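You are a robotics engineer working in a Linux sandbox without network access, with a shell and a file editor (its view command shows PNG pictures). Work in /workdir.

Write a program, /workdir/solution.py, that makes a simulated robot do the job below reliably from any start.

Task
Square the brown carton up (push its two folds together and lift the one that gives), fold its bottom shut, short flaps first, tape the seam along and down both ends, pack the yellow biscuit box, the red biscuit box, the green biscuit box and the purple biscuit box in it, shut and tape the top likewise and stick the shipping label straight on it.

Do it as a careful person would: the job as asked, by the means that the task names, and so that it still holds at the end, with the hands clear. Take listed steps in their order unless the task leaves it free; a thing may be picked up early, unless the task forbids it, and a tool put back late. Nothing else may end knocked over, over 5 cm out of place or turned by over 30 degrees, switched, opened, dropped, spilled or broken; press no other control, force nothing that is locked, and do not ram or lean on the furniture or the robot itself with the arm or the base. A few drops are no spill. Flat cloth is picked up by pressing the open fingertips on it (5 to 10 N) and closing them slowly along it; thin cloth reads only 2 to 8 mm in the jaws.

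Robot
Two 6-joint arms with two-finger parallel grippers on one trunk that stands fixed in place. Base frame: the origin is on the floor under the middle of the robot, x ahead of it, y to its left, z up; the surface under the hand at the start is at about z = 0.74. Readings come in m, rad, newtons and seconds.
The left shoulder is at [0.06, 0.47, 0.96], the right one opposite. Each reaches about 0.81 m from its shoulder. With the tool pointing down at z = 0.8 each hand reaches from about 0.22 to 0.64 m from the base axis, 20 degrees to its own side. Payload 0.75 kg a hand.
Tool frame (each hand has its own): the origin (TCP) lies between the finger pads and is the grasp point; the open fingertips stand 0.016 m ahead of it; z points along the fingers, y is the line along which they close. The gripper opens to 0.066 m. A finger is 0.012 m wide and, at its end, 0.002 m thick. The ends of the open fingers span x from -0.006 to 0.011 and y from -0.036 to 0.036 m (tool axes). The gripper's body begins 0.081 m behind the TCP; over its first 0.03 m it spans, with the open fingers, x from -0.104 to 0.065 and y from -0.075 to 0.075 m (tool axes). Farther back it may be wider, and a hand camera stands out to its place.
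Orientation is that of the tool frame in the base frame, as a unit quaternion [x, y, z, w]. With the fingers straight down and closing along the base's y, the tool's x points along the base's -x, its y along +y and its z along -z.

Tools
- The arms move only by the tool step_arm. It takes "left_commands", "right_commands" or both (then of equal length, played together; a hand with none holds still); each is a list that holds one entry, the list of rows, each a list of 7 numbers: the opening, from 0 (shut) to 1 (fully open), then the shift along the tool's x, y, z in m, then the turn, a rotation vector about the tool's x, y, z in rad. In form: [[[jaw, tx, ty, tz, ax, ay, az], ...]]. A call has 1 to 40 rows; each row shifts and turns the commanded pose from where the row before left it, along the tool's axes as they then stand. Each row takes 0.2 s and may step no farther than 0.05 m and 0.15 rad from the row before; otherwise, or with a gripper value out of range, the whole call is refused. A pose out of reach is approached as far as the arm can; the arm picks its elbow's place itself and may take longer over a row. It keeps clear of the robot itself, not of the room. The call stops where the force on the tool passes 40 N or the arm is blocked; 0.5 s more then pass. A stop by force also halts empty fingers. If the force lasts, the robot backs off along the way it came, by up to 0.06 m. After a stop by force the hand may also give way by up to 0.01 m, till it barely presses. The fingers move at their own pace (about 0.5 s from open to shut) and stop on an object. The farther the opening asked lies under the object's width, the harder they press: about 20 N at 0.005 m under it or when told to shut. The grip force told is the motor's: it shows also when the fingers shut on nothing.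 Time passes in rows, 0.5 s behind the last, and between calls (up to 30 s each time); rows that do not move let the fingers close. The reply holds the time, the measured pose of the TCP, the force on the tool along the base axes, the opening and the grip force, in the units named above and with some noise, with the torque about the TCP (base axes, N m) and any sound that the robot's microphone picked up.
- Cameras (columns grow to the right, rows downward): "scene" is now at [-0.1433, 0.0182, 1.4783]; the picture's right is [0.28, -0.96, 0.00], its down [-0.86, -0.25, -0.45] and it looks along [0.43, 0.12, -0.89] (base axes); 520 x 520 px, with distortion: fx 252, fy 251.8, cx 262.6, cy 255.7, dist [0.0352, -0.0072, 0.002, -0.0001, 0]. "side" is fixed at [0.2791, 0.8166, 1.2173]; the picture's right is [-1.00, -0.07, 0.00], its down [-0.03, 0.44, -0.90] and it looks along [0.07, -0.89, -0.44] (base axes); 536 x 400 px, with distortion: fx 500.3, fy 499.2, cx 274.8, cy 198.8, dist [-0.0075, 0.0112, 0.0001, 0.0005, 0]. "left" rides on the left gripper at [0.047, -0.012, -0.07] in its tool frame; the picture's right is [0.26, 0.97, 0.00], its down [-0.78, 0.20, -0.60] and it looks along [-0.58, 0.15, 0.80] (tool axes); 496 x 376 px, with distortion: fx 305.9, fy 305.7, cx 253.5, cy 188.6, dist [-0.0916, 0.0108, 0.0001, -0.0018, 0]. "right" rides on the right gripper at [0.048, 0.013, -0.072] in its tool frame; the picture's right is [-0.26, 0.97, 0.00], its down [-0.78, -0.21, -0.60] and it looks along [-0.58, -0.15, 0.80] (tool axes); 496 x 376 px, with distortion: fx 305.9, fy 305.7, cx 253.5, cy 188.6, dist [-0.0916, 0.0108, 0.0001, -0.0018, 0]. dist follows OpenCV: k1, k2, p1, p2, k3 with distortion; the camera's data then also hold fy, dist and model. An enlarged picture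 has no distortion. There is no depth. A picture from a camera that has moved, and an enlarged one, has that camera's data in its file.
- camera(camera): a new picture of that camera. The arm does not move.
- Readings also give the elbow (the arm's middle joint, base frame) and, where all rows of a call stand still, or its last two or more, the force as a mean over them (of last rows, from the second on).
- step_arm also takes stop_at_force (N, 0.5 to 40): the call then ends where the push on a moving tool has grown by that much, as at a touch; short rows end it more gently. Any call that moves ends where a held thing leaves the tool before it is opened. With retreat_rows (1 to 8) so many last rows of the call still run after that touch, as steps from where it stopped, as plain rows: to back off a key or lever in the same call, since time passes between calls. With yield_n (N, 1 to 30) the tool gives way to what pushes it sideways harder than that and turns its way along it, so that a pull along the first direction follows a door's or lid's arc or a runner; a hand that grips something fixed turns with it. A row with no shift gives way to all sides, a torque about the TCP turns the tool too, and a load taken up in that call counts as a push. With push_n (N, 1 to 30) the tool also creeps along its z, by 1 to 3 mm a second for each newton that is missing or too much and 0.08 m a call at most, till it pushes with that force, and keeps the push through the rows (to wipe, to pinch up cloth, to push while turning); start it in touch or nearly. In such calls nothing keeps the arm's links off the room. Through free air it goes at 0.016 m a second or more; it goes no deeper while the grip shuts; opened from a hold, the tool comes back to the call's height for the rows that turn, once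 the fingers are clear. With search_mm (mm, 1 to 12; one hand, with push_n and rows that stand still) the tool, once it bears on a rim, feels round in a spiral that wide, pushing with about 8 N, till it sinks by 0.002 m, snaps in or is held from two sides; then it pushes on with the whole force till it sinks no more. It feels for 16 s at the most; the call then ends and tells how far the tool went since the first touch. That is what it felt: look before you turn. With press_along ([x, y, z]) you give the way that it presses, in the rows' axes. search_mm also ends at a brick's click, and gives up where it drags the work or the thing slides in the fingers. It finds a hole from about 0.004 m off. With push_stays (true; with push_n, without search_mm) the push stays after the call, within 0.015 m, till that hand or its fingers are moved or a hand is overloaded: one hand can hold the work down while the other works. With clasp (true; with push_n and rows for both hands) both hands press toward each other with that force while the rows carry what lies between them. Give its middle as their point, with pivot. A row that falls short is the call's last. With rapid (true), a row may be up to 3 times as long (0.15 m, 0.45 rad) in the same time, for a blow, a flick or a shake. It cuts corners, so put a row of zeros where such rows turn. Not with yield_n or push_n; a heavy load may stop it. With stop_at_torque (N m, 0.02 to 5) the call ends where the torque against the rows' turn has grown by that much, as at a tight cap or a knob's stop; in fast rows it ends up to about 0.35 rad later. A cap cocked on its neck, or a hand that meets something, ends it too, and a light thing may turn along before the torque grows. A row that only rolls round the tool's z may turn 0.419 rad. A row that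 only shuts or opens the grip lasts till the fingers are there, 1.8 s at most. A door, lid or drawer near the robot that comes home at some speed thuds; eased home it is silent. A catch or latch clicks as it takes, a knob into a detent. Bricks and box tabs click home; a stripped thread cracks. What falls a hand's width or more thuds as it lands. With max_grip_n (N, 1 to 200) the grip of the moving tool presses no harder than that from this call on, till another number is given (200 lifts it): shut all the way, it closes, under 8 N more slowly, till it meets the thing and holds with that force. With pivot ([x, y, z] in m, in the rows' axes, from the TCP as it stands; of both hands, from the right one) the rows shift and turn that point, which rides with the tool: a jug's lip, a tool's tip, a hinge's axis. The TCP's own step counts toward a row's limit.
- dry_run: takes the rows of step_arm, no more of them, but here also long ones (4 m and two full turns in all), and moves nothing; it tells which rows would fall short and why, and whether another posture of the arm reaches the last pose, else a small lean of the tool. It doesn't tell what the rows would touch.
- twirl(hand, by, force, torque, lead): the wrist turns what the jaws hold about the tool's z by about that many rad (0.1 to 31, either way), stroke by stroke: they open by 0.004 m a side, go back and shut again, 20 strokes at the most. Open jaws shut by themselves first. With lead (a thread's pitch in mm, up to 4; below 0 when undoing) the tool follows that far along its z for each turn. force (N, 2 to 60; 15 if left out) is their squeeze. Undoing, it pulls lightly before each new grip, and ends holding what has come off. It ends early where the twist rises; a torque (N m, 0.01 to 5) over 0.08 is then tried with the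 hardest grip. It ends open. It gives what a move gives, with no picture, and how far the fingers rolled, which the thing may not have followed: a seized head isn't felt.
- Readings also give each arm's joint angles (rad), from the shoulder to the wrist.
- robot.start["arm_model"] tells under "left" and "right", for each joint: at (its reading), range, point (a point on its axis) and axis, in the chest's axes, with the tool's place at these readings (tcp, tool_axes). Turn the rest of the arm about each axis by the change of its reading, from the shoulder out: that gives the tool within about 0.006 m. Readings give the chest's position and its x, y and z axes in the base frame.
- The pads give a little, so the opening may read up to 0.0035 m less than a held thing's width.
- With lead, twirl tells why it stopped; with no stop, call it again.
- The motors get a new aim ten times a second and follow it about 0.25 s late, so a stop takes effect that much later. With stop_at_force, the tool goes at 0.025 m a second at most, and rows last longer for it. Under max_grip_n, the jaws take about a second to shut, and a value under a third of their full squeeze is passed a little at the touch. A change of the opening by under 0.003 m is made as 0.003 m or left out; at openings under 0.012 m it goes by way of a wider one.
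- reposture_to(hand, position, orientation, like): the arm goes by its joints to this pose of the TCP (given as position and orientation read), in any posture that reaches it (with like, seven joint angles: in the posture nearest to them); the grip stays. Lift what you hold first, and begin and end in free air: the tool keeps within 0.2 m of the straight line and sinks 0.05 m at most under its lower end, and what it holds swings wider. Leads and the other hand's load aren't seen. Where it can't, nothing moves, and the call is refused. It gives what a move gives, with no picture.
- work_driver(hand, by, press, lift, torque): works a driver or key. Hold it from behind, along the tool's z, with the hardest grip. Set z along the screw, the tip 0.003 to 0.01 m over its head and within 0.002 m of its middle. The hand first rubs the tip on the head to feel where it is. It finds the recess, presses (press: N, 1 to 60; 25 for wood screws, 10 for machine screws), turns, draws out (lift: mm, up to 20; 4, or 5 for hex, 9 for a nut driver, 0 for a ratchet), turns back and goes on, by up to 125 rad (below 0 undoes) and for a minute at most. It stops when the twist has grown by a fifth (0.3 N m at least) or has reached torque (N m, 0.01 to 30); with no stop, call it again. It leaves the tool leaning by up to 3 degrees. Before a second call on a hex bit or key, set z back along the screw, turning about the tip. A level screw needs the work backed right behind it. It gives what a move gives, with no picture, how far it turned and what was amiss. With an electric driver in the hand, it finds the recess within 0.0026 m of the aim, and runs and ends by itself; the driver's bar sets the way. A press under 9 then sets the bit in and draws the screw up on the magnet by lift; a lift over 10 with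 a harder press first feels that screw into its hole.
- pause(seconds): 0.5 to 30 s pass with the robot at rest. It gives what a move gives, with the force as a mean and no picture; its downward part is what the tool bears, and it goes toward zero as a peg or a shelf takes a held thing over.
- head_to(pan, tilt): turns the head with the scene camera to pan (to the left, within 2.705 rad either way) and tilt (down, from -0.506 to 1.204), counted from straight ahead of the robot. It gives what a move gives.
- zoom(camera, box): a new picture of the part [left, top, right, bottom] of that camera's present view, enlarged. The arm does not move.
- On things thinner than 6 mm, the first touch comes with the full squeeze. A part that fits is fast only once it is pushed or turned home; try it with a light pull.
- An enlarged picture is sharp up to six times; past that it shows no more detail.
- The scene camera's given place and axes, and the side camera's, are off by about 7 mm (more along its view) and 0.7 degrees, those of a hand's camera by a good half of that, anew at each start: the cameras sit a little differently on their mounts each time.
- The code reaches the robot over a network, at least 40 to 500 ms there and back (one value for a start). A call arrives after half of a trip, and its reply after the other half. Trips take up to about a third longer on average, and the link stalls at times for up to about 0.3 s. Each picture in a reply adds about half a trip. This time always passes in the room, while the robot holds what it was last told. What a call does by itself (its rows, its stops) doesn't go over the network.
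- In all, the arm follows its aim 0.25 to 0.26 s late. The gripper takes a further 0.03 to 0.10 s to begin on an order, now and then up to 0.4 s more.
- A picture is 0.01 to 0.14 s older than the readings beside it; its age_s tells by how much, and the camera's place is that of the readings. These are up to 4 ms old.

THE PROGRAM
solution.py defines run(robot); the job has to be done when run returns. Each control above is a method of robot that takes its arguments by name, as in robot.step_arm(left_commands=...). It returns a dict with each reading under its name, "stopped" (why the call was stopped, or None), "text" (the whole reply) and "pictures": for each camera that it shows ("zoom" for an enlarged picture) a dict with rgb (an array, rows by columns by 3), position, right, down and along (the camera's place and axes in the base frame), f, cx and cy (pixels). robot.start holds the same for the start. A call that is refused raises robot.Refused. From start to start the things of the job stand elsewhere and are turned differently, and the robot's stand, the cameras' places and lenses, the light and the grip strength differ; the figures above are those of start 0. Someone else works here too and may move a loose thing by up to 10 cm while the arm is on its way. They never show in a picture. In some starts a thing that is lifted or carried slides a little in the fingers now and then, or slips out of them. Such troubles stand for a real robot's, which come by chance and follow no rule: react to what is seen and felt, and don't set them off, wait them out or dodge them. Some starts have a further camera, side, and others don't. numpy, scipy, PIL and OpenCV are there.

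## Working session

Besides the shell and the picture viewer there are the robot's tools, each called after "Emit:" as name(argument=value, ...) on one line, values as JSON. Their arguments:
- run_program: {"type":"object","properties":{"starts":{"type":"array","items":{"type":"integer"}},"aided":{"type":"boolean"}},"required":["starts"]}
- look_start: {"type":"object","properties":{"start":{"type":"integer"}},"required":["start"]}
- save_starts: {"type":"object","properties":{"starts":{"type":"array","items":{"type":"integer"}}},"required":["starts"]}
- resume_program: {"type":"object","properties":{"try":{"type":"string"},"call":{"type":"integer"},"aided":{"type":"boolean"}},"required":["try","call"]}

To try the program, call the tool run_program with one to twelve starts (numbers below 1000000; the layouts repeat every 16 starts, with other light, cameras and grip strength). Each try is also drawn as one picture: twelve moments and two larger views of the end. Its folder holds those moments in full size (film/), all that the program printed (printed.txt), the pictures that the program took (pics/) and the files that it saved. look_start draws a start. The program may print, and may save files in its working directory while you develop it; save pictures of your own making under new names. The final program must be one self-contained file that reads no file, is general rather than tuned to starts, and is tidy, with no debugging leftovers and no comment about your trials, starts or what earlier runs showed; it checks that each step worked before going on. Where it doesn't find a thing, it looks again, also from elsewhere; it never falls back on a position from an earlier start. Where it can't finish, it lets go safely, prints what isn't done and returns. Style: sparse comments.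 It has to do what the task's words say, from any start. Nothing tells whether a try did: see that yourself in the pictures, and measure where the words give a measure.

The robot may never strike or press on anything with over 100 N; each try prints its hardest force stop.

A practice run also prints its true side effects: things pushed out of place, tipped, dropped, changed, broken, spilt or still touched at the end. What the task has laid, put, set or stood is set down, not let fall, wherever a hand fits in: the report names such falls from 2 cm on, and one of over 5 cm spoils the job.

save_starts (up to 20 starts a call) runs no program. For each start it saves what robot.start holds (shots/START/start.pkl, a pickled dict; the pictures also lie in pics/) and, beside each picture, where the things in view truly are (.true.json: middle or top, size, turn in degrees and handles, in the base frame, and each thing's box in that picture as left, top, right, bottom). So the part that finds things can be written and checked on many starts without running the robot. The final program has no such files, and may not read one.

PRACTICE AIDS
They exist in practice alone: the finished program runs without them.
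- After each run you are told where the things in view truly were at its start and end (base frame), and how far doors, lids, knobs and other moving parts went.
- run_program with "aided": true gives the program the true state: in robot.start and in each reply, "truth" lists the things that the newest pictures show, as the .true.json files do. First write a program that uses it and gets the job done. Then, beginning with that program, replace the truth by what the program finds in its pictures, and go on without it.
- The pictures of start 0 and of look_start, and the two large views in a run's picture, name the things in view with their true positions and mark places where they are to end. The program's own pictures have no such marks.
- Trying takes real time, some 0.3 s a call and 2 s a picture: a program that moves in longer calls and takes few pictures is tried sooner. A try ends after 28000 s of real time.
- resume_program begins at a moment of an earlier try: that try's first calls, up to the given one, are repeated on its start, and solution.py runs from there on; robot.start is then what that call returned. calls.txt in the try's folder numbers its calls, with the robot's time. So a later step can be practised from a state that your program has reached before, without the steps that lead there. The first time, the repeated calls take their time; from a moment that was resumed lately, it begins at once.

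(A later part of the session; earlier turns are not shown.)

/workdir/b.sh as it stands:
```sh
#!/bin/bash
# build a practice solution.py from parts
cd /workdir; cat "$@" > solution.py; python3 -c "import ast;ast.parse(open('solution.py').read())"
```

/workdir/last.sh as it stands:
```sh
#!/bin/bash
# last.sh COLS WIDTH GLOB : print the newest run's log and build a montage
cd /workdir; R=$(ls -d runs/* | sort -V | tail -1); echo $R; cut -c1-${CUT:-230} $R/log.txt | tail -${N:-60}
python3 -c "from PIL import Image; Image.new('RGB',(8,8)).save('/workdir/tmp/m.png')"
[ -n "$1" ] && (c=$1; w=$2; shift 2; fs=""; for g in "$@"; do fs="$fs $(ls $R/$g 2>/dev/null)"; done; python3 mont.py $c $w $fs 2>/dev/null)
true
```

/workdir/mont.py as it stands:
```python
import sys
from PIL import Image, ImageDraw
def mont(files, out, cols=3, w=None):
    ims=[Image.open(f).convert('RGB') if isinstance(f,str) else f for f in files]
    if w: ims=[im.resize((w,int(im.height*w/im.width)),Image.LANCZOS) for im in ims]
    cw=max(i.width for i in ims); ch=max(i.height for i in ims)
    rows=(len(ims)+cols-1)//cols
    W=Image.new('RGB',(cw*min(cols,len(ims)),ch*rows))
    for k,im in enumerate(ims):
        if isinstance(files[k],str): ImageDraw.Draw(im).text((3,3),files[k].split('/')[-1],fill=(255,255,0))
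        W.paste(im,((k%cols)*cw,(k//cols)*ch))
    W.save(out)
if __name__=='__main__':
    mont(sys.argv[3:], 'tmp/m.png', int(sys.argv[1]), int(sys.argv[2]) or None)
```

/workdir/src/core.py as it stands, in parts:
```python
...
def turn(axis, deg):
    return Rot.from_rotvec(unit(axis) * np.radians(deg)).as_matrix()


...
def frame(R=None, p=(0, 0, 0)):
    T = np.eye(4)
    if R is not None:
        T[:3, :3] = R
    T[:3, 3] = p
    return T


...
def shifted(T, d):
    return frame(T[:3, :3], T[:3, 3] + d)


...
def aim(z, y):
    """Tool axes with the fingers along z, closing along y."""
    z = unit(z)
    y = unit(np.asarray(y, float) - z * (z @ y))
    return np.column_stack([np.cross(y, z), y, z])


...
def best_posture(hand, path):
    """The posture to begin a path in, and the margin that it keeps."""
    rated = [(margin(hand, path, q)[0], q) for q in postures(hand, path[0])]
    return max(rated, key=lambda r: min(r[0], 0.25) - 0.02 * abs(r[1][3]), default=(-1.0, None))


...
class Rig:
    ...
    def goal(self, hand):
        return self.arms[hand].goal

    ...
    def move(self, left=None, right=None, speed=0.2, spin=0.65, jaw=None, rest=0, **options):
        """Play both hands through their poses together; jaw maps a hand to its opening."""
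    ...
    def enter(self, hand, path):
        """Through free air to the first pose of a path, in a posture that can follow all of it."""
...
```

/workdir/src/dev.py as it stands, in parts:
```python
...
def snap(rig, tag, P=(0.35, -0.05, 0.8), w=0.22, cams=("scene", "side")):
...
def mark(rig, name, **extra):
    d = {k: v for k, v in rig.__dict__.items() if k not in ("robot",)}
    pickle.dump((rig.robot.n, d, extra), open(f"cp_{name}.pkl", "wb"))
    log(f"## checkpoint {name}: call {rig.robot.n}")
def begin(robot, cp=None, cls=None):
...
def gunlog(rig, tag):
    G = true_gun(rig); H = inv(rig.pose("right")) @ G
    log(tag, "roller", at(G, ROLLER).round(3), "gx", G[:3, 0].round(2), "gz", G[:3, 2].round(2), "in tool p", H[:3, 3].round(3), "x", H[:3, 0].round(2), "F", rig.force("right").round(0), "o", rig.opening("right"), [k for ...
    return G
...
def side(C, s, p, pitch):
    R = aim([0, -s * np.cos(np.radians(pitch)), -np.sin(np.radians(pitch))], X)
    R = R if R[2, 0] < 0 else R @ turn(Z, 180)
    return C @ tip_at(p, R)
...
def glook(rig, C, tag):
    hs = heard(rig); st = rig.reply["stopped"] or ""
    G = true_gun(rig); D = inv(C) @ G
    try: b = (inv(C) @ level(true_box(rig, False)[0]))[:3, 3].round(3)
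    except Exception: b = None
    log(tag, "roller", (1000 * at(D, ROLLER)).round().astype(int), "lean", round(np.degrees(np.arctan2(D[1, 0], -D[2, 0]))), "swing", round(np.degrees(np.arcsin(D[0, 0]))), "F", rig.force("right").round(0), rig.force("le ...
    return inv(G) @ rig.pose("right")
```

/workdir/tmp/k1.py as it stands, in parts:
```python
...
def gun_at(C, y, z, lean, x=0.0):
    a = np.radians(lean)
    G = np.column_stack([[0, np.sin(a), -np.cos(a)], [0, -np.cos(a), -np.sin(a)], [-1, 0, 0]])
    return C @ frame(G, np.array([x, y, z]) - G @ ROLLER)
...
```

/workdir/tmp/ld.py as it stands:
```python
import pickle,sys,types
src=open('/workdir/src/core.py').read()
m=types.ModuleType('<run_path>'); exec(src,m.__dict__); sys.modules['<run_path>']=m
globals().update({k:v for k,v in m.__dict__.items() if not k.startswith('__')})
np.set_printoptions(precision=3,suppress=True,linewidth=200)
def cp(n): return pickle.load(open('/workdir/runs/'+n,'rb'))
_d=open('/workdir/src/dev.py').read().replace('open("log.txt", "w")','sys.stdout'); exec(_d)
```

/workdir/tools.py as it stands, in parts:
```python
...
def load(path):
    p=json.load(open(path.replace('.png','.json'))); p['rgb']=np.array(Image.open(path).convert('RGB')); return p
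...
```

View /workdir/tmp/m.png

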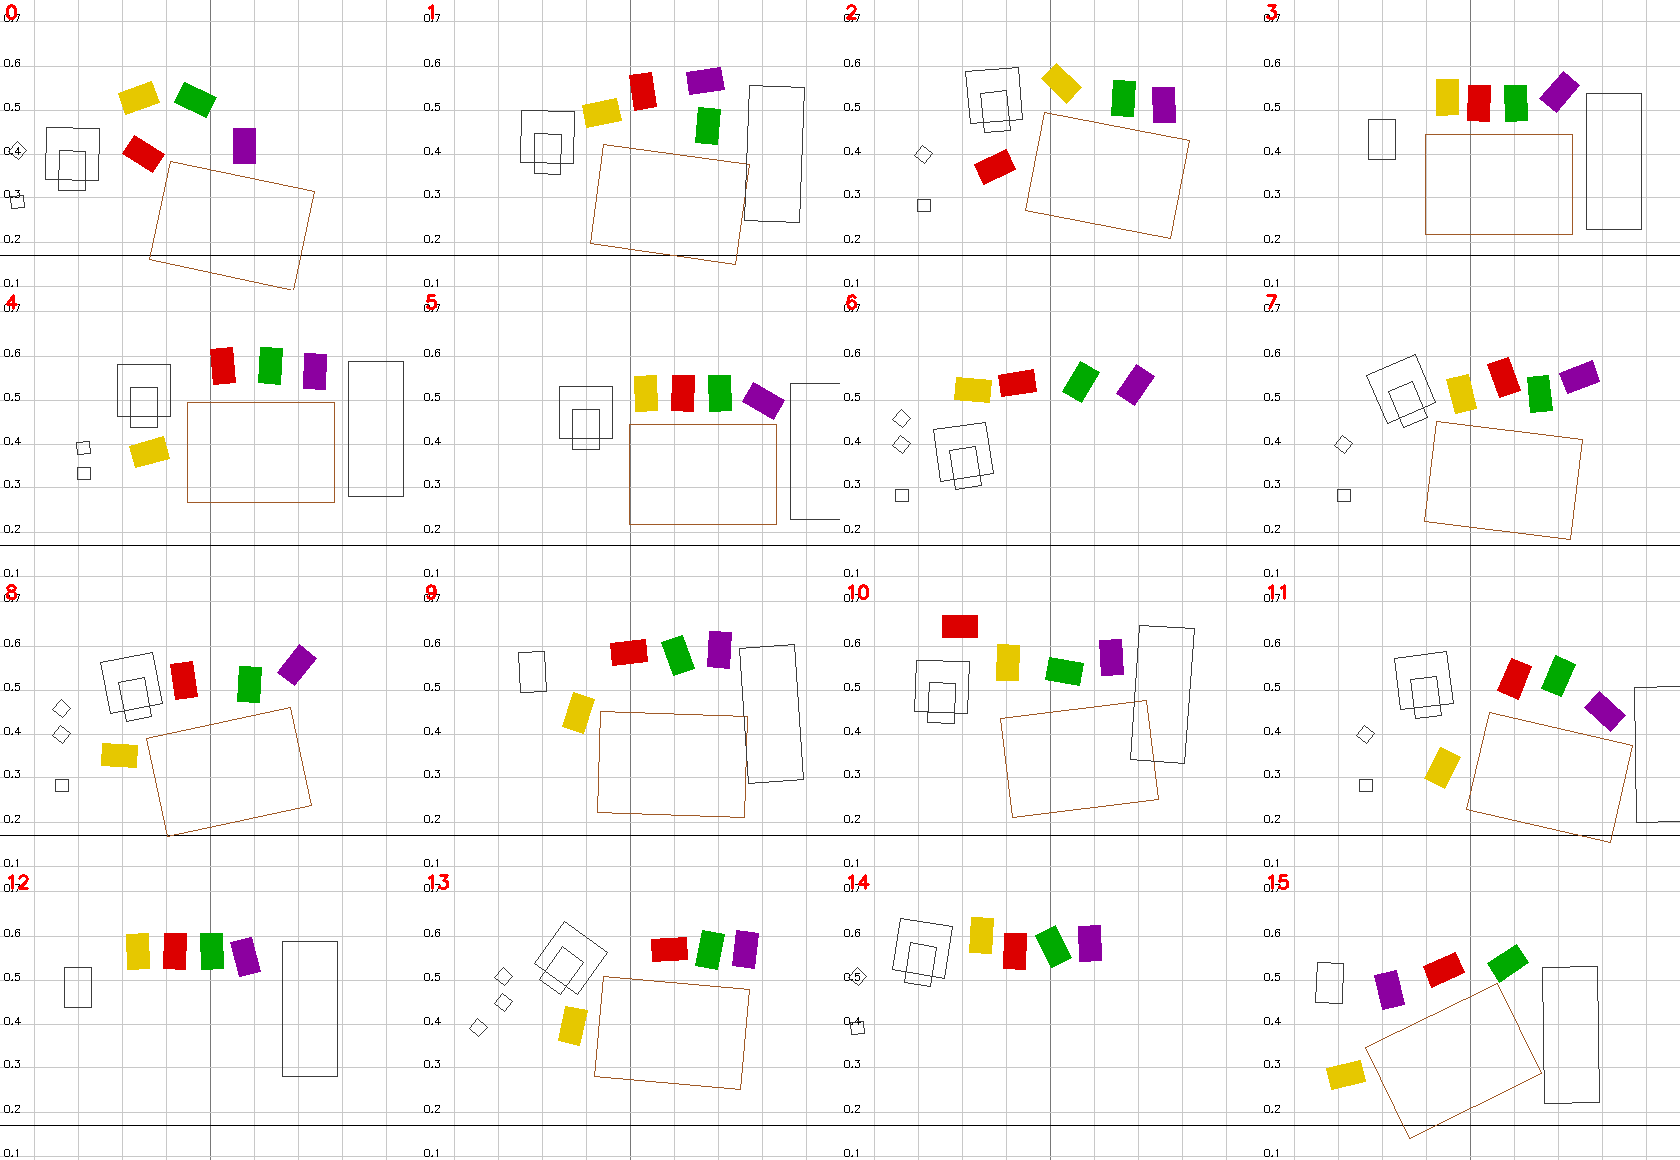

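Emit:
save_starts(starts=[16,19,35,20])

```text
shots/16: start.pkl, pics/000_scene.true.json, pics/000_right.true.json, pics/000_left.true.json, pics/000_side.true.json
shots/19: start.pkl, pics/000_scene.true.json, pics/000_right.true.json, pics/000_left.true.json, pics/000_side.true.json
shots/35: start.pkl, pics/000_scene.true.json, pics/000_right.true.json, pics/000_left.true.json, pics/000_side.true.json
shots/20: start.pkl, pics/000_scene.true.json, pics/000_right.true.json, pics/000_left.true.json, pics/000_side.true.json
```

```bash
cd /workdir; python3 - <<'E'
import json,glob
for s in (0,16,3,19,35,4,20):
    T={}
    for f in glob.glob(f'shots/{s}/pics/*.true.json'):
        for t in json.load(open(f))['things']: T[t['name']]=t
    print(s,[(k[:6],T[k]['centre'][:2],T[k].get('yaw')) for k in ('brown carton','red tape gun','red biscuit box','shipping label') if k in T])
E
cat > tmp/k2.py <<'E'
exec(open('tmp/ld.py').read())
def H_for(psi, px=-0.01):
    R = aim([np.cos(np.radians(psi)), 0, np.sin(np.radians(psi))], Y)
    return frame(R, np.array([px, 0, 0]) - R @ [0.004, 0, 0.012])
for top,xc in ((0.899,0.31), (0.834,0.31)):
  for yaw in (15, 30, 45):
    for yc in (0.02, -0.02, -0.06, -0.1):
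        row = []
        for px in (-0.01, 0.02):
          for psi in (0, 20, 35, 50, 65):
            C = frame(turn(Z, 180 + yaw), [xc, yc, top]); H = H_for(psi, px)
            pts = [(-0.13, -0.04, -5), (-0.09, -0.04, -5), (-0.09, 0.0, -5), (-0.115, 0.025, -10), (0, 0.005, -20), (0.1, 0.005, -40), (0.13, 0.01, -50), (0.1, -0.04, -60), (0.18, -0.04, -55)]
            path = [gun_at(C, *p) @ H for p in pts]
            m, q = best_posture("right", path)
            row.append(f"{m:5.2f}" if m>0 else "  -  ")
          row.append('|')
        print(top, yaw, f"{yc:5}", *row)
E
python3 tmp/k2.py
```

```text
0 [('brown ', [0.251, 0.016], -102.0), ('red bi', [0.4, 0.151], 57.0), ('shippi', [0.362, 0.313], -91.0)]
16 [('brown ', [0.251, 0.016], -102.0), ('red ta', [0.368, -0.222], 7.0), ('red bi', [0.4, 0.151], 57.0), ('shippi', [0.362, 0.313], -91.0)]
3 [('brown ', [0.33, 0.002], -90.0), ('red ta', [0.383, -0.327], 0.0), ('red bi', [0.515, -0.021], -1.0), ('shippi', [0.433, 0.2], -90.0)]
19 [('brown ', [0.33, 0.002], -90.0), ('red bi', [0.515, -0.021], -1.0), ('shippi', [0.433, 0.2], -90.0)]
35 [('brown ', [0.33, 0.002], -90.0), ('red ta', [0.383, -0.327], 0.0), ('red bi', [0.515, -0.021], -1.0), ('shippi', [0.433, 0.2], -90.0)]
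4 [('brown ', [0.38, -0.048], -90.0), ('red ta', [0.434, -0.377], 0.0), ('red bi', [0.577, -0.03], 4.0), ('shippi', [0.483, 0.15], -90.0)]
20 [('brown ', [0.38, -0.048], -90.0), ('red bi', [0.577, -0.03], 4.0), ('shippi', [0.483, 0.15], -90.0)]
0.899 15  0.02   -     -     -     -     -   |   -     -     -     -     -   |
0.899 15 -0.02   -     -     -     -     -   |   -     -     -    0.24   -   |
0.899 15 -0.06   -     -    0.27  0.38   -   |   -     -    0.39  0.29   -   |
0.899 15  -0.1   -     -    0.45  0.39  0.02 |   -    0.39  0.45  0.33   -   |
0.899 30  0.02   -     -     -    0.38   -   |   -     -     -    0.32   -   |
0.899 30 -0.02   -     -    0.17  0.44  0.05 |   -     -    0.41  0.35   -   |
0.899 30 -0.06   -     -    0.47  0.45  0.09 |   -    0.35  0.48  0.39   -   |
0.899 30  -0.1   -    0.45  0.51  0.44  0.14 |   -    0.48  0.49  0.41   -   |
0.899 45  0.02   -     -     -    0.49  0.15 |   -     -    0.44  0.46  0.05 |
0.899 45 -0.02   -     -    0.49  0.48  0.16 |   -     -    0.51  0.46  0.06 |
0.899 45 -0.06   -    0.21  0.51  0.48  0.18 |   -    0.34  0.51  0.45  0.08 |
0.899 45  -0.1   -    0.14  0.50  0.48  0.21 |   -    0.28  0.51  0.46  0.11 |
0.834 15  0.02   -     -     -     -    0.14 |   -     -     -     -    0.27 |
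0.834 15 -0.02   -     -     -    0.12   -   |   -     -    0.35   -    0.19 |
0.834 15 -0.06   -    0.30  0.44  0.17   -   |   -    0.40  0.40  0.01  0.11 |
0.834 15  -0.1   -    0.47  0.44  0.24   -   |  0.36  0.47  0.41  0.10   -   |
0.834 30  0.02   -     -    0.30  0.21   -   |   -     -    0.41  0.12  0.07 |
0.834 30 -0.02   -     -    0.48  0.24   -   |   -    0.40  0.46  0.14  0.04 |
0.834 30 -0.06   -    0.47  0.48  0.28   -   |   -    0.48  0.46  0.17   -   |
0.834 30  -0.1  0.24  0.51  0.48  0.31   -   |  0.33  0.50  0.45  0.21   -   |
0.834 45  0.02   -     -    0.50  0.37   -   |   -    0.31  0.50  0.28   -   |
0.834 45 -0.02   -    0.31  0.51  0.37   -   |   -    0.38  0.50  0.28   -   |
0.834 45 -0.06   -    0.31  0.51  0.38   -   |   -    0.39  0.49  0.28   -   |
0.834 45  -0.1   -    0.28  0.51  0.40   -   |   -    0.39  0.49  0.30   -   |
```

```bash
cd /workdir
cat > src/exp.py <<'E'
def go(robot):
    rig, e = begin(robot, "045_start3/cp_edge.pkl")
    C, H = e["C"], e["H"]
    look = lambda tag: glook(rig, C, tag)
    W = dict(P=(0.32, -0.14, 0.9), w=0.1, cams=("scene",))
    def to(y, z, a, speed=0.04): rig.move(right=gun_at(C, y, z, a, x=0.005) @ H, speed=speed, rest=1); return look(f"{y} {z} {a}")
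    to(0.115, 0.016, -48); to(0.13, 0.012, -50); to(0.13, -0.008, -52)
    for a in (-58, -64, -70, -76): to(0.13, -0.008, a)
    for y in (0.115, 0.108, 0.1): to(y, -0.008, -76)
    for z in (-0.02, -0.032, -0.044): to(0.1, z, -76)
    snap(rig, "wall", **W)
    mark(rig, "wall", C=C, H=H)
    for a in (-66, -56, -48, -40, -32): to(0.118, -0.044, a)
    for y in (0.14, 0.16, 0.18, 0.2, 0.22): to(y, -0.044, -32)
    snap(rig, "away", **W)
E
./b.sh src/core.py src/dev.py src/exp.py
```

```text
(no output)
```

Emit:
resume_program(try="runs/045_start3", call=175, aided=true)

```text
start 3: the program ran to its end; ended at 344 s after 48 calls; force stops 0; side effects: parcel back bottom is still touched; parcel front bottom is still touched; parcel gun is still touched; picture: runs/049_start3/film.png
truly, at the start (base frame, m): brown carton middle [0.33, 0.002, 0.742], turned -90.0 degrees; yellow biscuit box middle [0.529, 0.051, 0.756], turned -179.0 degrees; brown carton inside top [0.29, 0.002, 0.811], turned -90.0 degrees; red biscuit box middle [0.515, -0.021, 0.756], turned -1.0 degrees; green biscuit box middle [0.515, -0.105, 0.756], turned 1.0 degrees; purple biscuit box middle [0.541, -0.204, 0.756], turned 139.0 degrees; shipping label middle [0.433, 0.2, 0.815], turned -90.0 degrees; brown carton back wall middle [0.33, -0.132, 0.75], turned to 178.0 degrees (shut 90.0, open 0.0); brown carton right wall middle [0.33, -0.165, 0.744], turned to 2.0 degrees (shut 90.0, open 0.0); brown carton back bottom flap middle [0.25, -0.132, 0.75], turned to 0.0 degrees (shut 90.0, open 0.0); brown carton back top flap middle [0.41, -0.132, 0.75], turned to 0.0 degrees (shut 90.0, open 0.0); brown carton right bottom flap middle [0.254, -0.165, 0.744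], turned to -0.0 degrees (shut 90.0, open 0.0); brown carton right top flap middle [0.406, -0.165, 0.744], turned to -0.0 degrees (shut 90.0, open 0.0); brown carton left bottom flap middle [0.254, 0.035, 0.748], turned to 0.0 degrees (shut 90.0, open 0.0); brown carton front bottom flap middle [0.25, 0.002, 0.742], turned to 0.0 degrees (shut 90.0, open 0.0); red tape gun middle [0.383, -0.327, 0.769], turned 0.0 degrees
truly, at the end (base frame, m): brown carton middle [0.251, -0.039, 0.854], turned -86.0 degrees; yellow biscuit box middle [0.529, 0.051, 0.756], turned -179.0 degrees; brown carton inside top [0.32, -0.034, 0.894], turned -86.0 degrees; red biscuit box middle [0.515, -0.021, 0.756], turned -1.0 degrees; green biscuit box middle [0.515, -0.105, 0.756], turned 1.0 degrees; purple biscuit box middle [0.541, -0.204, 0.756], turned 139.0 degrees; shipping label middle [0.433, 0.2, 0.815], turned -90.0 degrees; brown carton front bottom flap middle [0.285, -0.037, 0.9], turned to 89.7 degrees (shut 90.0, open 0.0); brown carton back bottom flap middle [0.355, -0.035, 0.899], turned to 90.4 degrees (shut 90.0, open 0.0); brown carton left bottom flap middle [0.315, 0.031, 0.896], turned to 90.0 degrees (shut 90.0, open 0.0); brown carton right bottom flap middle [0.325, -0.103, 0.896], turned to 90.0 degrees (shut 90.0, open 0.0); brown carton back wall middle [0.389, -0.033, 0.854], turned to 91.4 degrees (shut 90.0, open 0.0); brown carton left wall middle [0.313, 0.066, 0.854], turned to 88.6 degrees (shut 90.0, open 0.0); red tape gun middle [0.331, -0.299, 0.993], turned 95.0 degrees; brown carton right wall middle [0.327, -0.138, 0.854], turned to 88.6 degrees (shut 90.0, open 0.0); brown carton back top flap middle [0.389, -0.033, 0.774], turned to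 0.3 degrees (shut 90.0, open 0.0)
truly, parts that move: brown carton back wall turns from 90 (shut) to 0 (open) degrees: 178 at the start, 91.4 to 178 on the way, 91.4 at the end; brown carton right wall turns from 90 (shut) to 0 (open) degrees: 2 at the start, 2 to 88.6 on the way, 88.6 at the end; brown carton back bottom flap turns from 90 (shut) to 0 (open) degrees: 0 at the start, 0 to 90.4 on the way, 90.4 at the end; brown carton back top flap turns from 90 (shut) to 0 (open) degrees: 0 at the start, 0 to 0.3 on the way, 0.3 at the end; brown carton right bottom flap turns from 90 (shut) to 0 (open) degrees: -0 at the start, -0 to 90 on the way, 90 at the end; brown carton right top flap turns from 90 (shut) to 0 (open) degrees: -0 at the start, -0 to -0 on the way, -0 at the end; brown carton left bottom flap turns from 90 (shut) to 0 (open) degrees: 0 at the start, 0 to 90 on the way, 90 at the end; brown carton front bottom flap turns from 90 (shut) to 0 (open) degrees: 0 at the start, 0 to 90.3 on the way, 89.7 at the end
```

```bash
cd /workdir; ./last.sh 2 500 's*.png'
```

```text
runs/049_start3
0.115 0.016 -48 roller [ -3 113  20] lean -49 swing -1 F [ 9.  2. -2.] [ 0.  1. 14.] o 0.0218 box [ 0. -0.  0.]  
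0.13 0.012 -50 roller [ -3 130  13] lean -50 swing -2 F [ 1.  2. -0.] [-0. -0. 15.] o 0.0218 box [ 0. -0.  0.]  
0.13 -0.008 -52 roller [  0 131  -9] lean -52 swing -1 F [ 1.  1. -1.] [ 0.  1. 15.] o 0.0218 box [ 0. -0.  0.]  
0.13 -0.008 -58 roller [ -4 127  -6] lean -59 swing -2 F [ 0.  1. -1.] [-1.  1. 15.] o 0.0218 box [ 0. -0.  0.]  
0.13 -0.008 -64 roller [ -7 128  -6] lean -64 swing -2 F [-1. -1. -2.] [-0. -0. 15.] o 0.0218 box [ 0. -0.  0.]  
0.13 -0.008 -70 roller [-10 129  -7] lean -70 swing -3 F [ 0.  1. -2.] [ 0.  0. 15.] o 0.0218 box [ 0. -0.  0.]  
0.13 -0.008 -76 roller [-11 128  -9] lean -75 swing -3 F [ 0.  0. -1.] [-1.  1. 16.] o 0.0218 box [ 0. -0.  0.]  
0.115 -0.008 -76 roller [ -7 116 -15] lean -74 swing -2 F [ 8. -3. -8.] [ 0.  0. 15.] o 0.0222 box [ 0. -0.  0.]  
0.108 -0.008 -76 roller [ -3 115 -26] lean -71 swing -1 F [ 9. -4. -7.] [-0.  0. 14.] o 0.023 box [ 0. -0.  0.]  
0.1 -0.008 -76 roller [ -7 117 -30] lean -70 swing -2 F [  8. -10.  -6.] [-0.  0. 15.] o 0.023 box [ 0. -0. -0.]  heard: snap, rip
0.1 -0.02 -76 roller [  3 116 -48] lean -69 swing 0 F [ 1. -6.  0.] [-1. -0. 14.] o 0.023 box [ 0. -0. -0.]  
0.1 -0.032 -76 roller [  0 116 -60] lean -69 swing -1 F [ 0. -6. -0.] [-1. -0. 15.] o 0.023 box [ 0. -0. -0.]  
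0.1 -0.044 -76 roller [  0 116 -72] lean -69 swing -1 F [ 1. -5.  0.] [ 1. -0. 14.] o 0.023 box [ 0. -0. -0.]  
## checkpoint wall: call 202
0.118 -0.044 -66 roller [  4 133 -67] lean -60 swing 1 F [ -0.  -1. -10.] [-0.  0. 15.] o 0.023 box [-0.  0. -0.]  
0.118 -0.044 -56 roller [  5 137 -64] lean -50 swing 0 F [-1. -2. -8.] [ 0.  1. 15.] o 0.023 box [-0.  0. -0.]  
0.118 -0.044 -48 roller [  6 143 -62] lean -41 swing 1 F [ 0. -1. -9.] [-0.  0. 15.] o 0.023 box [-0.  0. -0.]  
0.118 -0.044 -40 roller [  6 144 -58] lean -34 swing 1 F [-1. -1. -9.] [-0.  1. 15.] o 0.023 box [-0.  0. -0.]  
0.118 -0.044 -32 roller [  9 147 -58] lean -25 swing 1 F [-9. -3. -9.] [-1.  0. 14.] o 0.023 box [-0.  0. -0.]  
0.14 -0.044 -32 roller [ 11 168 -57] lean -26 swing 1 F [10.  4. -2.] [ 0. -0. 14.] o 0.0226 box [-0.  0. -0.]  
0.16 -0.044 -32 roller [ 10 189 -57] lean -25 swing 1 F [ 9.  3. -2.] [-0.  0. 14.] o 0.0226 box [-0.  0. -0.]  
0.18 -0.044 -32 roller [  9 207 -56] lean -26 swing 1 F [10.  3. -1.] [ 0.  0. 15.] o 0.0226 box [-0.  0. -0.]  heard: snap
0.2 -0.044 -32 roller [ 10 226 -57] lean -26 swing 1 F [10.  2. -2.] [-1.  0. 15.] o 0.0226 box [-0.  0. -0.]  
0.22 -0.044 -32 roller [ 10 245 -55] lean -27 swing 1 F [ 7.  2. -4.] [-1.  0. 15.] o 0.0226 box [-0.  0. -0.]  
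```

View /workdir/tmp/m.png

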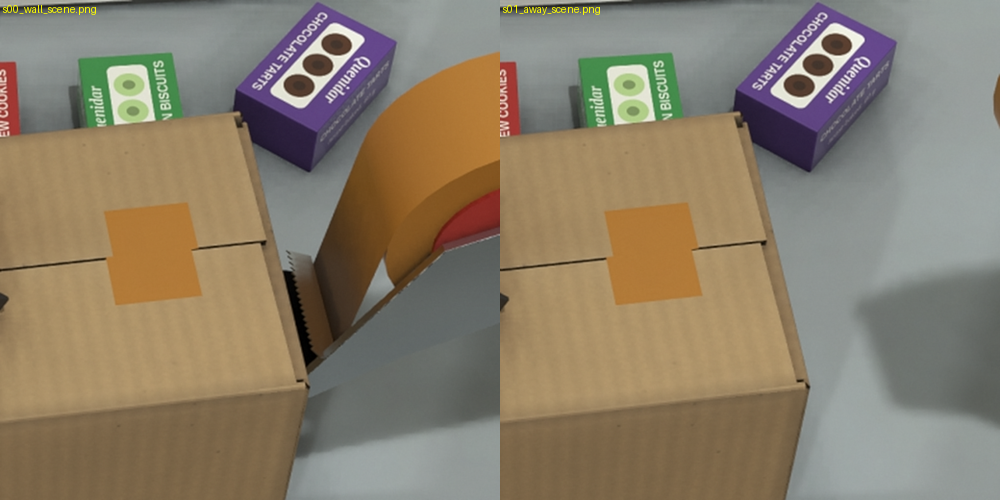

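```bash
cd /workdir; cut -c1-170 runs/043_start3/log.txt; cut -c1-170 runs/044_start3/log.txt
```

```text
spun roller [-0.082 -0.22  -0.036] gx [-0.38  0.05 -0.92] gz [-0.92  0.07  0.38] F [ 4.  3. -4.] [-0.  0. 15.] o 0.0218 box [-0.  0.  0.] bb=90 fb=90 lb=90 rb=90 lt=1 [] 
near roller [ 0.002 -0.141 -0.041] gx [ 0.    0.34 -0.94] gz [-1.  0. -0.] F [-5. -3. -8.] [-1.  0. 15.] o 0.0218 box [-0.  0.  0.] bb=90 fb=90 lb=90 rb=90 lt=1 []  []
near roller [-0.    -0.125 -0.039] gx [ 0.    0.37 -0.93] gz [-1. -0. -0.] F [ 7.  3. -1.] [-1.  1. 16.] o 0.0218 box [-0.  0.  0.] bb=90 fb=90 lb=90 rb=90 lt=1 []  []
## checkpoint near: call 171
y-0.115 roller [ 0.002 -0.124 -0.043] gx [ 0.01  0.35 -0.94] gz [-1.    0.   -0.01] F [ -5.  -4. -10.] [-1.  0. 16.] o 0.0218 box [-0.  0.  0.] bb=90 fb=90 lb=90 rb=90 lt
y-0.108 roller [ 0.003 -0.116 -0.042] gx [ 0.01  0.36 -0.93] gz [-1.    0.   -0.01] F [-4. -5. -7.] [-0.  1. 15.] o 0.0218 box [-0.  0.  0.] bb=90 fb=90 lb=90 rb=90 lt=1 
y-0.1 roller [ 0.003 -0.116 -0.048] gx [ 0.01  0.33 -0.94] gz [-1.    0.   -0.01] F [-5. -7. -8.] [-0.  0. 15.] o 0.0218 box [-0.  0.  0.] bb=90 fb=90 lb=90 rb=90 lt=1 []
z-0.025 roller [ 0.003 -0.117 -0.036] gx [ 0.01  0.32 -0.95] gz [-1.    0.   -0.01] F [ -3.  -6. -10.] [-1.  0. 16.] o 0.0218 box [-0.  0.  0.] bb=90 fb=90 lb=90 rb=90 lt
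z-0.01 roller [ 0.003 -0.117 -0.02 ] gx [ 0.01  0.32 -0.95] gz [-1.    0.   -0.01] F [ -4.  -6. -10.] [-0.  0. 14.] o 0.0218 box [-0.  0.  0.] bb=90 fb=90 lb=90 rb=90 lt=
y-0.1 roller [ 0.004 -0.115 -0.005] gx [ 0.01  0.33 -0.94] gz [-1.   -0.   -0.01] F [ -5.  -5. -11.] [-1.  0. 14.] o 0.0218 box [-0. -0. -0.] bb=90 fb=90 lb=90 rb=90 bt=0
y-0.092 roller [ 0.007 -0.114  0.002] gx [ 0.02  0.28 -0.96] gz [-1.    0.01 -0.02] F [ -4.  -9. -10.] [ 1.  0. 14.] o 0.0218 box [-0.  0. -0.] bb=90 fb=90 lb=90 rb=90 bt
y-0.07 roller [ 0.009 -0.117 -0.007] gx [ 0.02  0.1  -1.  ] gz [-1.    0.01 -0.02] F [ -4. -12. -12.] [-0.  0. 14.] o 0.0226 box [-0. -0. -0.] bb=90 fb=90 lb=90 rb=90 bt=
y-0.04 roller [ 0.011 -0.097 -0.01 ] gx [ 0.02  0.07 -1.  ] gz [-1.    0.02 -0.02] F [ -4. -14. -10.] [-1.  1. 15.] o 0.023 box [-0.     0.019 -0.   ] bb=90 fb=90 lb=90 r
## checkpoint top: call 192
above roller [-0.006 -0.093  0.02 ] gx [-0.01  0.08 -1.  ] gz [-1.   -0.    0.01] F [ 0.  2. -6.] [-0.  0. 15.] o 0.0218 box [-0.  0.  0.]  []
above roller [-0.001 -0.09   0.021] gx [-0.01  0.09 -1.  ] gz [-1.   -0.    0.01] F [6. 8. 3.] [ 0.  0. 16.] o 0.0218 box [-0.  0.  0.]  []
z0.013 roller [ 0.002 -0.091  0.015] gx [ 0.    0.08 -1.  ] gz [-1.  0. -0.] F [7. 8. 3.] [ 0.  0. 14.] o 0.0218 box [-0.  0.  0.]  []
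  y-0.068 roller [ 0.003 -0.072  0.014] gx [ 0.01  0.08 -1.  ] gz [-1.    0.01 -0.  ] F [-3. -8. -8.] [-1.  1. 16.] o 0.0218 box [-0.  0.  0.]  []
z0.01 roller [ 0.005 -0.067  0.014] gx [ 0.02  0.09 -1.  ] gz [-1.    0.01 -0.02] F [5. 8. 5.] [-1.  1. 14.] o 0.0218 box [-0.  0.  0.]  []
  y-0.046 roller [ 0.007 -0.049  0.014] gx [ 0.02  0.09 -1.  ] gz [-1.    0.01 -0.02] F [-4. -9. -6.] [-1.  0. 15.] o 0.0218 box [-0.  0.  0.]  ['heard: rip']
z0.007 roller [ 0.007 -0.047  0.014] gx [ 0.02  0.1  -1.  ] gz [-1.    0.01 -0.02] F [5. 7. 7.] [-0.  1. 14.] o 0.0218 box [-0.  0.  0.]  ['heard: rip']
  y-0.024 roller [ 0.009 -0.026  0.014] gx [ 0.02  0.1  -1.  ] gz [-1.    0.01 -0.02] F [ -4. -10.  -6.] [-0.  1. 14.] o 0.0218 box [-0.  0.  0.]  ['heard: rip']
z0.003 roller [ 0.01  -0.025  0.013] gx [ 0.02  0.09 -1.  ] gz [-1.    0.01 -0.02] F [5. 7. 9.] [ 0.  0. 15.] o 0.0218 box [-0.  0.  0.]  []
  y-0.002 roller [ 0.011 -0.002  0.014] gx [ 0.02  0.11 -0.99] gz [-1.    0.02 -0.02] F [ -3. -10.  -2.] [-0.  0. 15.] o 0.0218 box [-0.  0.  0.]  ['heard: rip']
## checkpoint rolled: call 199
lean20 roller [ 0.003 -0.007  0.014] gx [ 0.    0.35 -0.94] gz [-1.    0.01 -0.  ] F [3. 7. 4.] [ 0.  1. 16.] o 0.0218 box [-0.  0.  0.]  []
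lean30 roller [ 0.006 -0.009  0.014] gx [ 0.01  0.51 -0.86] gz [-1.    0.01 -0.01] F [ 4.  7. -0.] [-0.  1. 15.] o 0.0218 box [-0.  0.  0.]  []
lean36 roller [ 0.005 -0.013  0.013] gx [ 0.01  0.59 -0.81] gz [-1.    0.   -0.01] F [6. 5. 2.] [-1. -0. 14.] o 0.0218 box [-0.  0.  0.]  []
lean42 roller [ 0.008 -0.014  0.014] gx [ 0.01  0.67 -0.74] gz [-1.    0.   -0.01] F [ 6.  3. -1.] [-1.  1. 14.] o 0.0218 box [-0.  0.  0.]  []
up roller [ 0.008 -0.019  0.037] gx [ 0.01  0.66 -0.75] gz [-1.    0.01 -0.01] F [-1.  1. -9.] [-1. -1. 15.] o 0.0218 box [-0.  0.  0.]  []
up roller [ 0.003 -0.013  0.078] gx [ 0.01  0.24 -0.97] gz [-1.    0.01 -0.  ] F [ -4.  -8. -13.] [ 0. -0. 15.] o 0.0218 box [-0.  0.  0.]  []
```

```bash
cd /workdir
cat > src/exp.py <<'E'
def go(robot):
    rig, e = begin(robot, "045_start3/cp_edge.pkl")
    C, H = e["C"], e["H"]
    look = lambda tag: glook(rig, C, tag)
    W = dict(P=(0.32, -0.14, 0.9), w=0.1, cams=("scene",))
    def to(y, z, a, speed=0.04): rig.move(right=gun_at(C, y, z, a, x=0.005) @ H, speed=speed, rest=1); return look(f"{y} {z} {a}")
    to(0.085, 0.02, -25); to(0.085, -0.004, -25); to(0.096, -0.004, -25); to(0.096, 0.025, -25)
    to(0.13, 0.02, -50); to(0.128, 0.008, -76)
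    for y in (0.112, 0.102, 0.092): to(y, 0.008, -76)
    for z in (-0.004, -0.016, -0.028): to(0.092, z, -76)
    snap(rig, "wall", **W)
    to(0.12, -0.028, -70)
    for y in (0.17, 0.19, 0.21): to(y, -0.03, -50)
    snap(rig, "away", **W)
    V = aim(-Z, Y)
    rig.move(right=frame(V, [0.40, -0.345, 1.03]), speed=0.1)
    piv = np.array([0.533, -0.344, 0.74]); p0 = np.array([0.284, -0.344, 0.782])
    rig.move(right=[frame(V, piv + turn(Y, a) @ (p0 - piv)) for a in (50, 40, 30, 20, 10, 0)], speed=0.08, rest=1); gunlog(rig, "laid")
    rig.move(jaw={"right": 0.8}, rest=1); rig.move(right=shifted(rig.goal("right"), [0, 0, 0.13]))
    rig.enter("right", [side(C @ frame(turn(Z, 180)), -1, [0.0, -0.17, -0.02], 20)])
    snap(rig, "wall", cams=("right",))
E
./b.sh src/core.py src/dev.py src/exp.py
```

```text
(no output)
```

Emit:
resume_program(try="runs/045_start3", call=175, aided=true)

```text
start 3: the program ran to its end; ended at 354 s after 41 calls; force stops 0; side effects: parcel back bottom is still touched; parcel front bottom is still touched; picture: runs/050_start3/film.png
truly, at the start (base frame, m): brown carton middle [0.33, 0.002, 0.742], turned -90.0 degrees; yellow biscuit box middle [0.529, 0.051, 0.756], turned -179.0 degrees; brown carton inside top [0.29, 0.002, 0.811], turned -90.0 degrees; red biscuit box middle [0.515, -0.021, 0.756], turned -1.0 degrees; green biscuit box middle [0.515, -0.105, 0.756], turned 1.0 degrees; purple biscuit box middle [0.541, -0.204, 0.756], turned 139.0 degrees; shipping label middle [0.433, 0.2, 0.815], turned -90.0 degrees; brown carton back wall middle [0.33, -0.132, 0.75], turned to 178.0 degrees (shut 90.0, open 0.0); brown carton right wall middle [0.33, -0.165, 0.744], turned to 2.0 degrees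 (shut 90.0, open 0.0); brown carton back bottom flap middle [0.25, -0.132, 0.75], turned to 0.0 degrees (shut 90.0, open 0.0); brown carton back top flap middle [0.41, -0.132, 0.75], turned to 0.0 degrees (shut 90.0, open 0.0); brown carton right bottom flap middle [0.254, -0.165, 0.744], turned to -0.0 degrees (shut 90.0, open 0.0); brown carton right top flap middle [0.406, -0.165, 0.744], turned to -0.0 degrees (shut 90.0, open 0.0); brown carton left bottom flap middle [0.254, 0.035, 0.748], turned to 0.0 degrees (shut 90.0, open 0.0); brown carton front bottom flap middle [0.25, 0.002, 0.742], turned to 0.0 degrees (shut 90.0, open 0.0); red tape gun middle [0.383, -0.327, 0.769], turned 0.0 degrees
truly, at the end (base frame, m): brown carton middle [0.248, -0.014, 0.854], turned -88.0 degrees; yellow biscuit box middle [0.529, 0.051, 0.756], turned -179.0 degrees; brown carton inside top [0.318, -0.012, 0.894], turned -88.0 degrees; red biscuit box middle [0.515, -0.021, 0.756], turned -1.0 degrees; green biscuit box middle [0.515, -0.105, 0.756], turned 1.0 degrees; purple biscuit box middle [0.541, -0.204, 0.756], turned 139.0 degrees; shipping label middle [0.433, 0.2, 0.815], turned -90.0 degrees; brown carton back bottom flap middle [0.353, -0.014, 0.899], turned to 90.4 degrees (shut 90.0, open 0.0); brown carton front bottom flap middle [0.283, -0.013, 0.9], turned to 90.0 degrees (shut 90.0, open 0.0); brown carton left bottom flap middle [0.315, 0.054, 0.896], turned to 90.0 degrees (shut 90.0, open 0.0); brown carton right bottom flap middle [0.32, -0.081, 0.896], turned to 90.1 degrees (shut 90.0, open 0.0); brown carton back wall middle [0.387, -0.013, 0.854], turned to 91.3 degrees (shut 90.0, open 0.0); brown carton right wall middle [0.321, -0.115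, 0.854], turned to 88.7 degrees (shut 90.0, open 0.0); brown carton left wall middle [0.315, 0.089, 0.854], turned to 88.7 degrees (shut 90.0, open 0.0); brown carton right top flap middle [0.321, -0.115, 0.778], turned to -0.0 degrees (shut 90.0, open 0.0); brown carton back top flap middle [0.387, -0.013, 0.774], turned to 0.2 degrees (shut 90.0, open 0.0)
truly, parts that move: brown carton back wall turns from 90 (shut) to 0 (open) degrees: 178 at the start, 91.3 to 178 on the way, 91.3 at the end; brown carton right wall turns from 90 (shut) to 0 (open) degrees: 2 at the start, 2 to 88.7 on the way, 88.7 at the end; brown carton back bottom flap turns from 90 (shut) to 0 (open) degrees: 0 at the start, 0 to 90.4 on the way, 90.4 at the end; brown carton back top flap turns from 90 (shut) to 0 (open) degrees: 0 at the start, 0 to 0.3 on the way, 0.2 at the end; brown carton right bottom flap turns from 90 (shut) to 0 (open) degrees: -0 at the start, -0 to 90.1 on the way, 90.1 at the end; brown carton right top flap turns from 90 (shut) to 0 (open) degrees: -0 at the start, -0 to -0 on the way, -0 at the end; brown carton left bottom flap turns from 90 (shut) to 0 (open) degrees: 0 at the start, 0 to 90 on the way, 90 at the end; brown carton front bottom flap turns from 90 (shut) to 0 (open) degrees: 0 at the start, 0 to 90.4 on the way, 90 at the end
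```

```bash
cd /workdir; CUT=150 ./last.sh 3 400 's*.png'
```

```text
runs/050_start3
0.085 0.02 -25 roller [ 1 92 17] lean -24 swing 0 F [-11.  -6. -12.] [ 0.  1. 14.] o 0.0218 box [ 0. -0. -0.]  heard: rip
0.085 -0.004 -25 roller [ 2 75 13] lean -28 swing -1 F [ 6.  3. 14.] [-0. -0. 15.] o 0.0218 box [ 0. -0. -0.]  heard: rip
0.096 -0.004 -25 roller [ 3 74 14] lean -31 swing -1 F [7. 5. 6.] [ 0.  0. 15.] o 0.0222 box [ 0. -0. -0.]  
0.096 0.025 -25 roller [ 6 97 20] lean -24 swing 0 F [-11.  -5. -12.] [-0.  0. 15.] o 0.0218 box [ 0. -0.  0.]  
0.13 0.02 -50 roller [ -4 127  18] lean -50 swing -2 F [-0. -0. -1.] [-0. -0. 15.] o 0.0218 box [ 0. -0.  0.]  
0.128 0.008 -76 roller [-11 124   4] lean -75 swing -3 F [-1.  2. -2.] [ 0.  0. 15.] o 0.0218 box [ 0. -0.  0.]  
0.112 0.008 -76 roller [-12 110   8] lean -75 swing -3 F [ 8. -5. -5.] [-1.  1. 16.] o 0.0218 box [ 0. -0.  0.]  heard: rip
0.102 0.008 -76 roller [-12 108   9] lean -75 swing -3 F [  8. -10.  -3.] [ 0.  0. 15.] o 0.0218 box [-0.    -0.002 -0.   ]  
0.092 0.008 -76 roller [-12  96   8] lean -75 swing -3 F [  8. -10.  -3.] [-0.  0. 14.] o 0.0218 box [ 0.    -0.013 -0.   ]  
0.092 -0.004 -76 roller [-9 93  8] lean -78 swing -2 F [ 1. -8.  6.] [-0.  0. 15.] o 0.0218 box [ 0.    -0.017 -0.   ]  
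0.092 -0.016 -76 roller [-9 90  5] lean -80 swing -2 F [  2. -10.   6.] [-1. -0. 14.] o 0.0222 box [ 0.001 -0.02  -0.   ]  
0.092 -0.028 -76 roller [-10  86   8] lean -84 swing -2 F [ 2. -9.  6.] [-1. -1. 15.] o 0.0226 box [ 0.001 -0.023 -0.   ]  
0.12 -0.028 -70 roller [ -4 132 -53] lean -64 swing -1 F [  1.   1. -10.] [-0.  0. 15.] o 0.023 box [ 0.001 -0.023 -0.   ]  
0.17 -0.03 -50 roller [  0 192 -51] lean -44 swing -1 F [  1.   0. -10.] [ 0.  0. 14.] o 0.023 box [ 0.001 -0.023 -0.   ]  heard: snap
0.19 -0.03 -50 roller [  0 209 -51] lean -44 swing -1 F [-8.  2. -6.] [-0. -1. 14.] o 0.023 box [ 0.001 -0.023 -0.   ]  
0.21 -0.03 -50 roller [  3 231 -52] lean -44 swing 0 F [-8.  3. -7.] [-1. -1. 15.] o 0.023 box [ 0.001 -0.023 -0.   ]  
laid roller [ 0.528 -0.378  0.769] gx [ 1.  0. -0.] gz [ 0. -0.  1.] in tool p [-0.009 -0.004  0.016] x [-1.   -0.02  0.02] F [ 1. -2.  6.] o 0.0218 [
```

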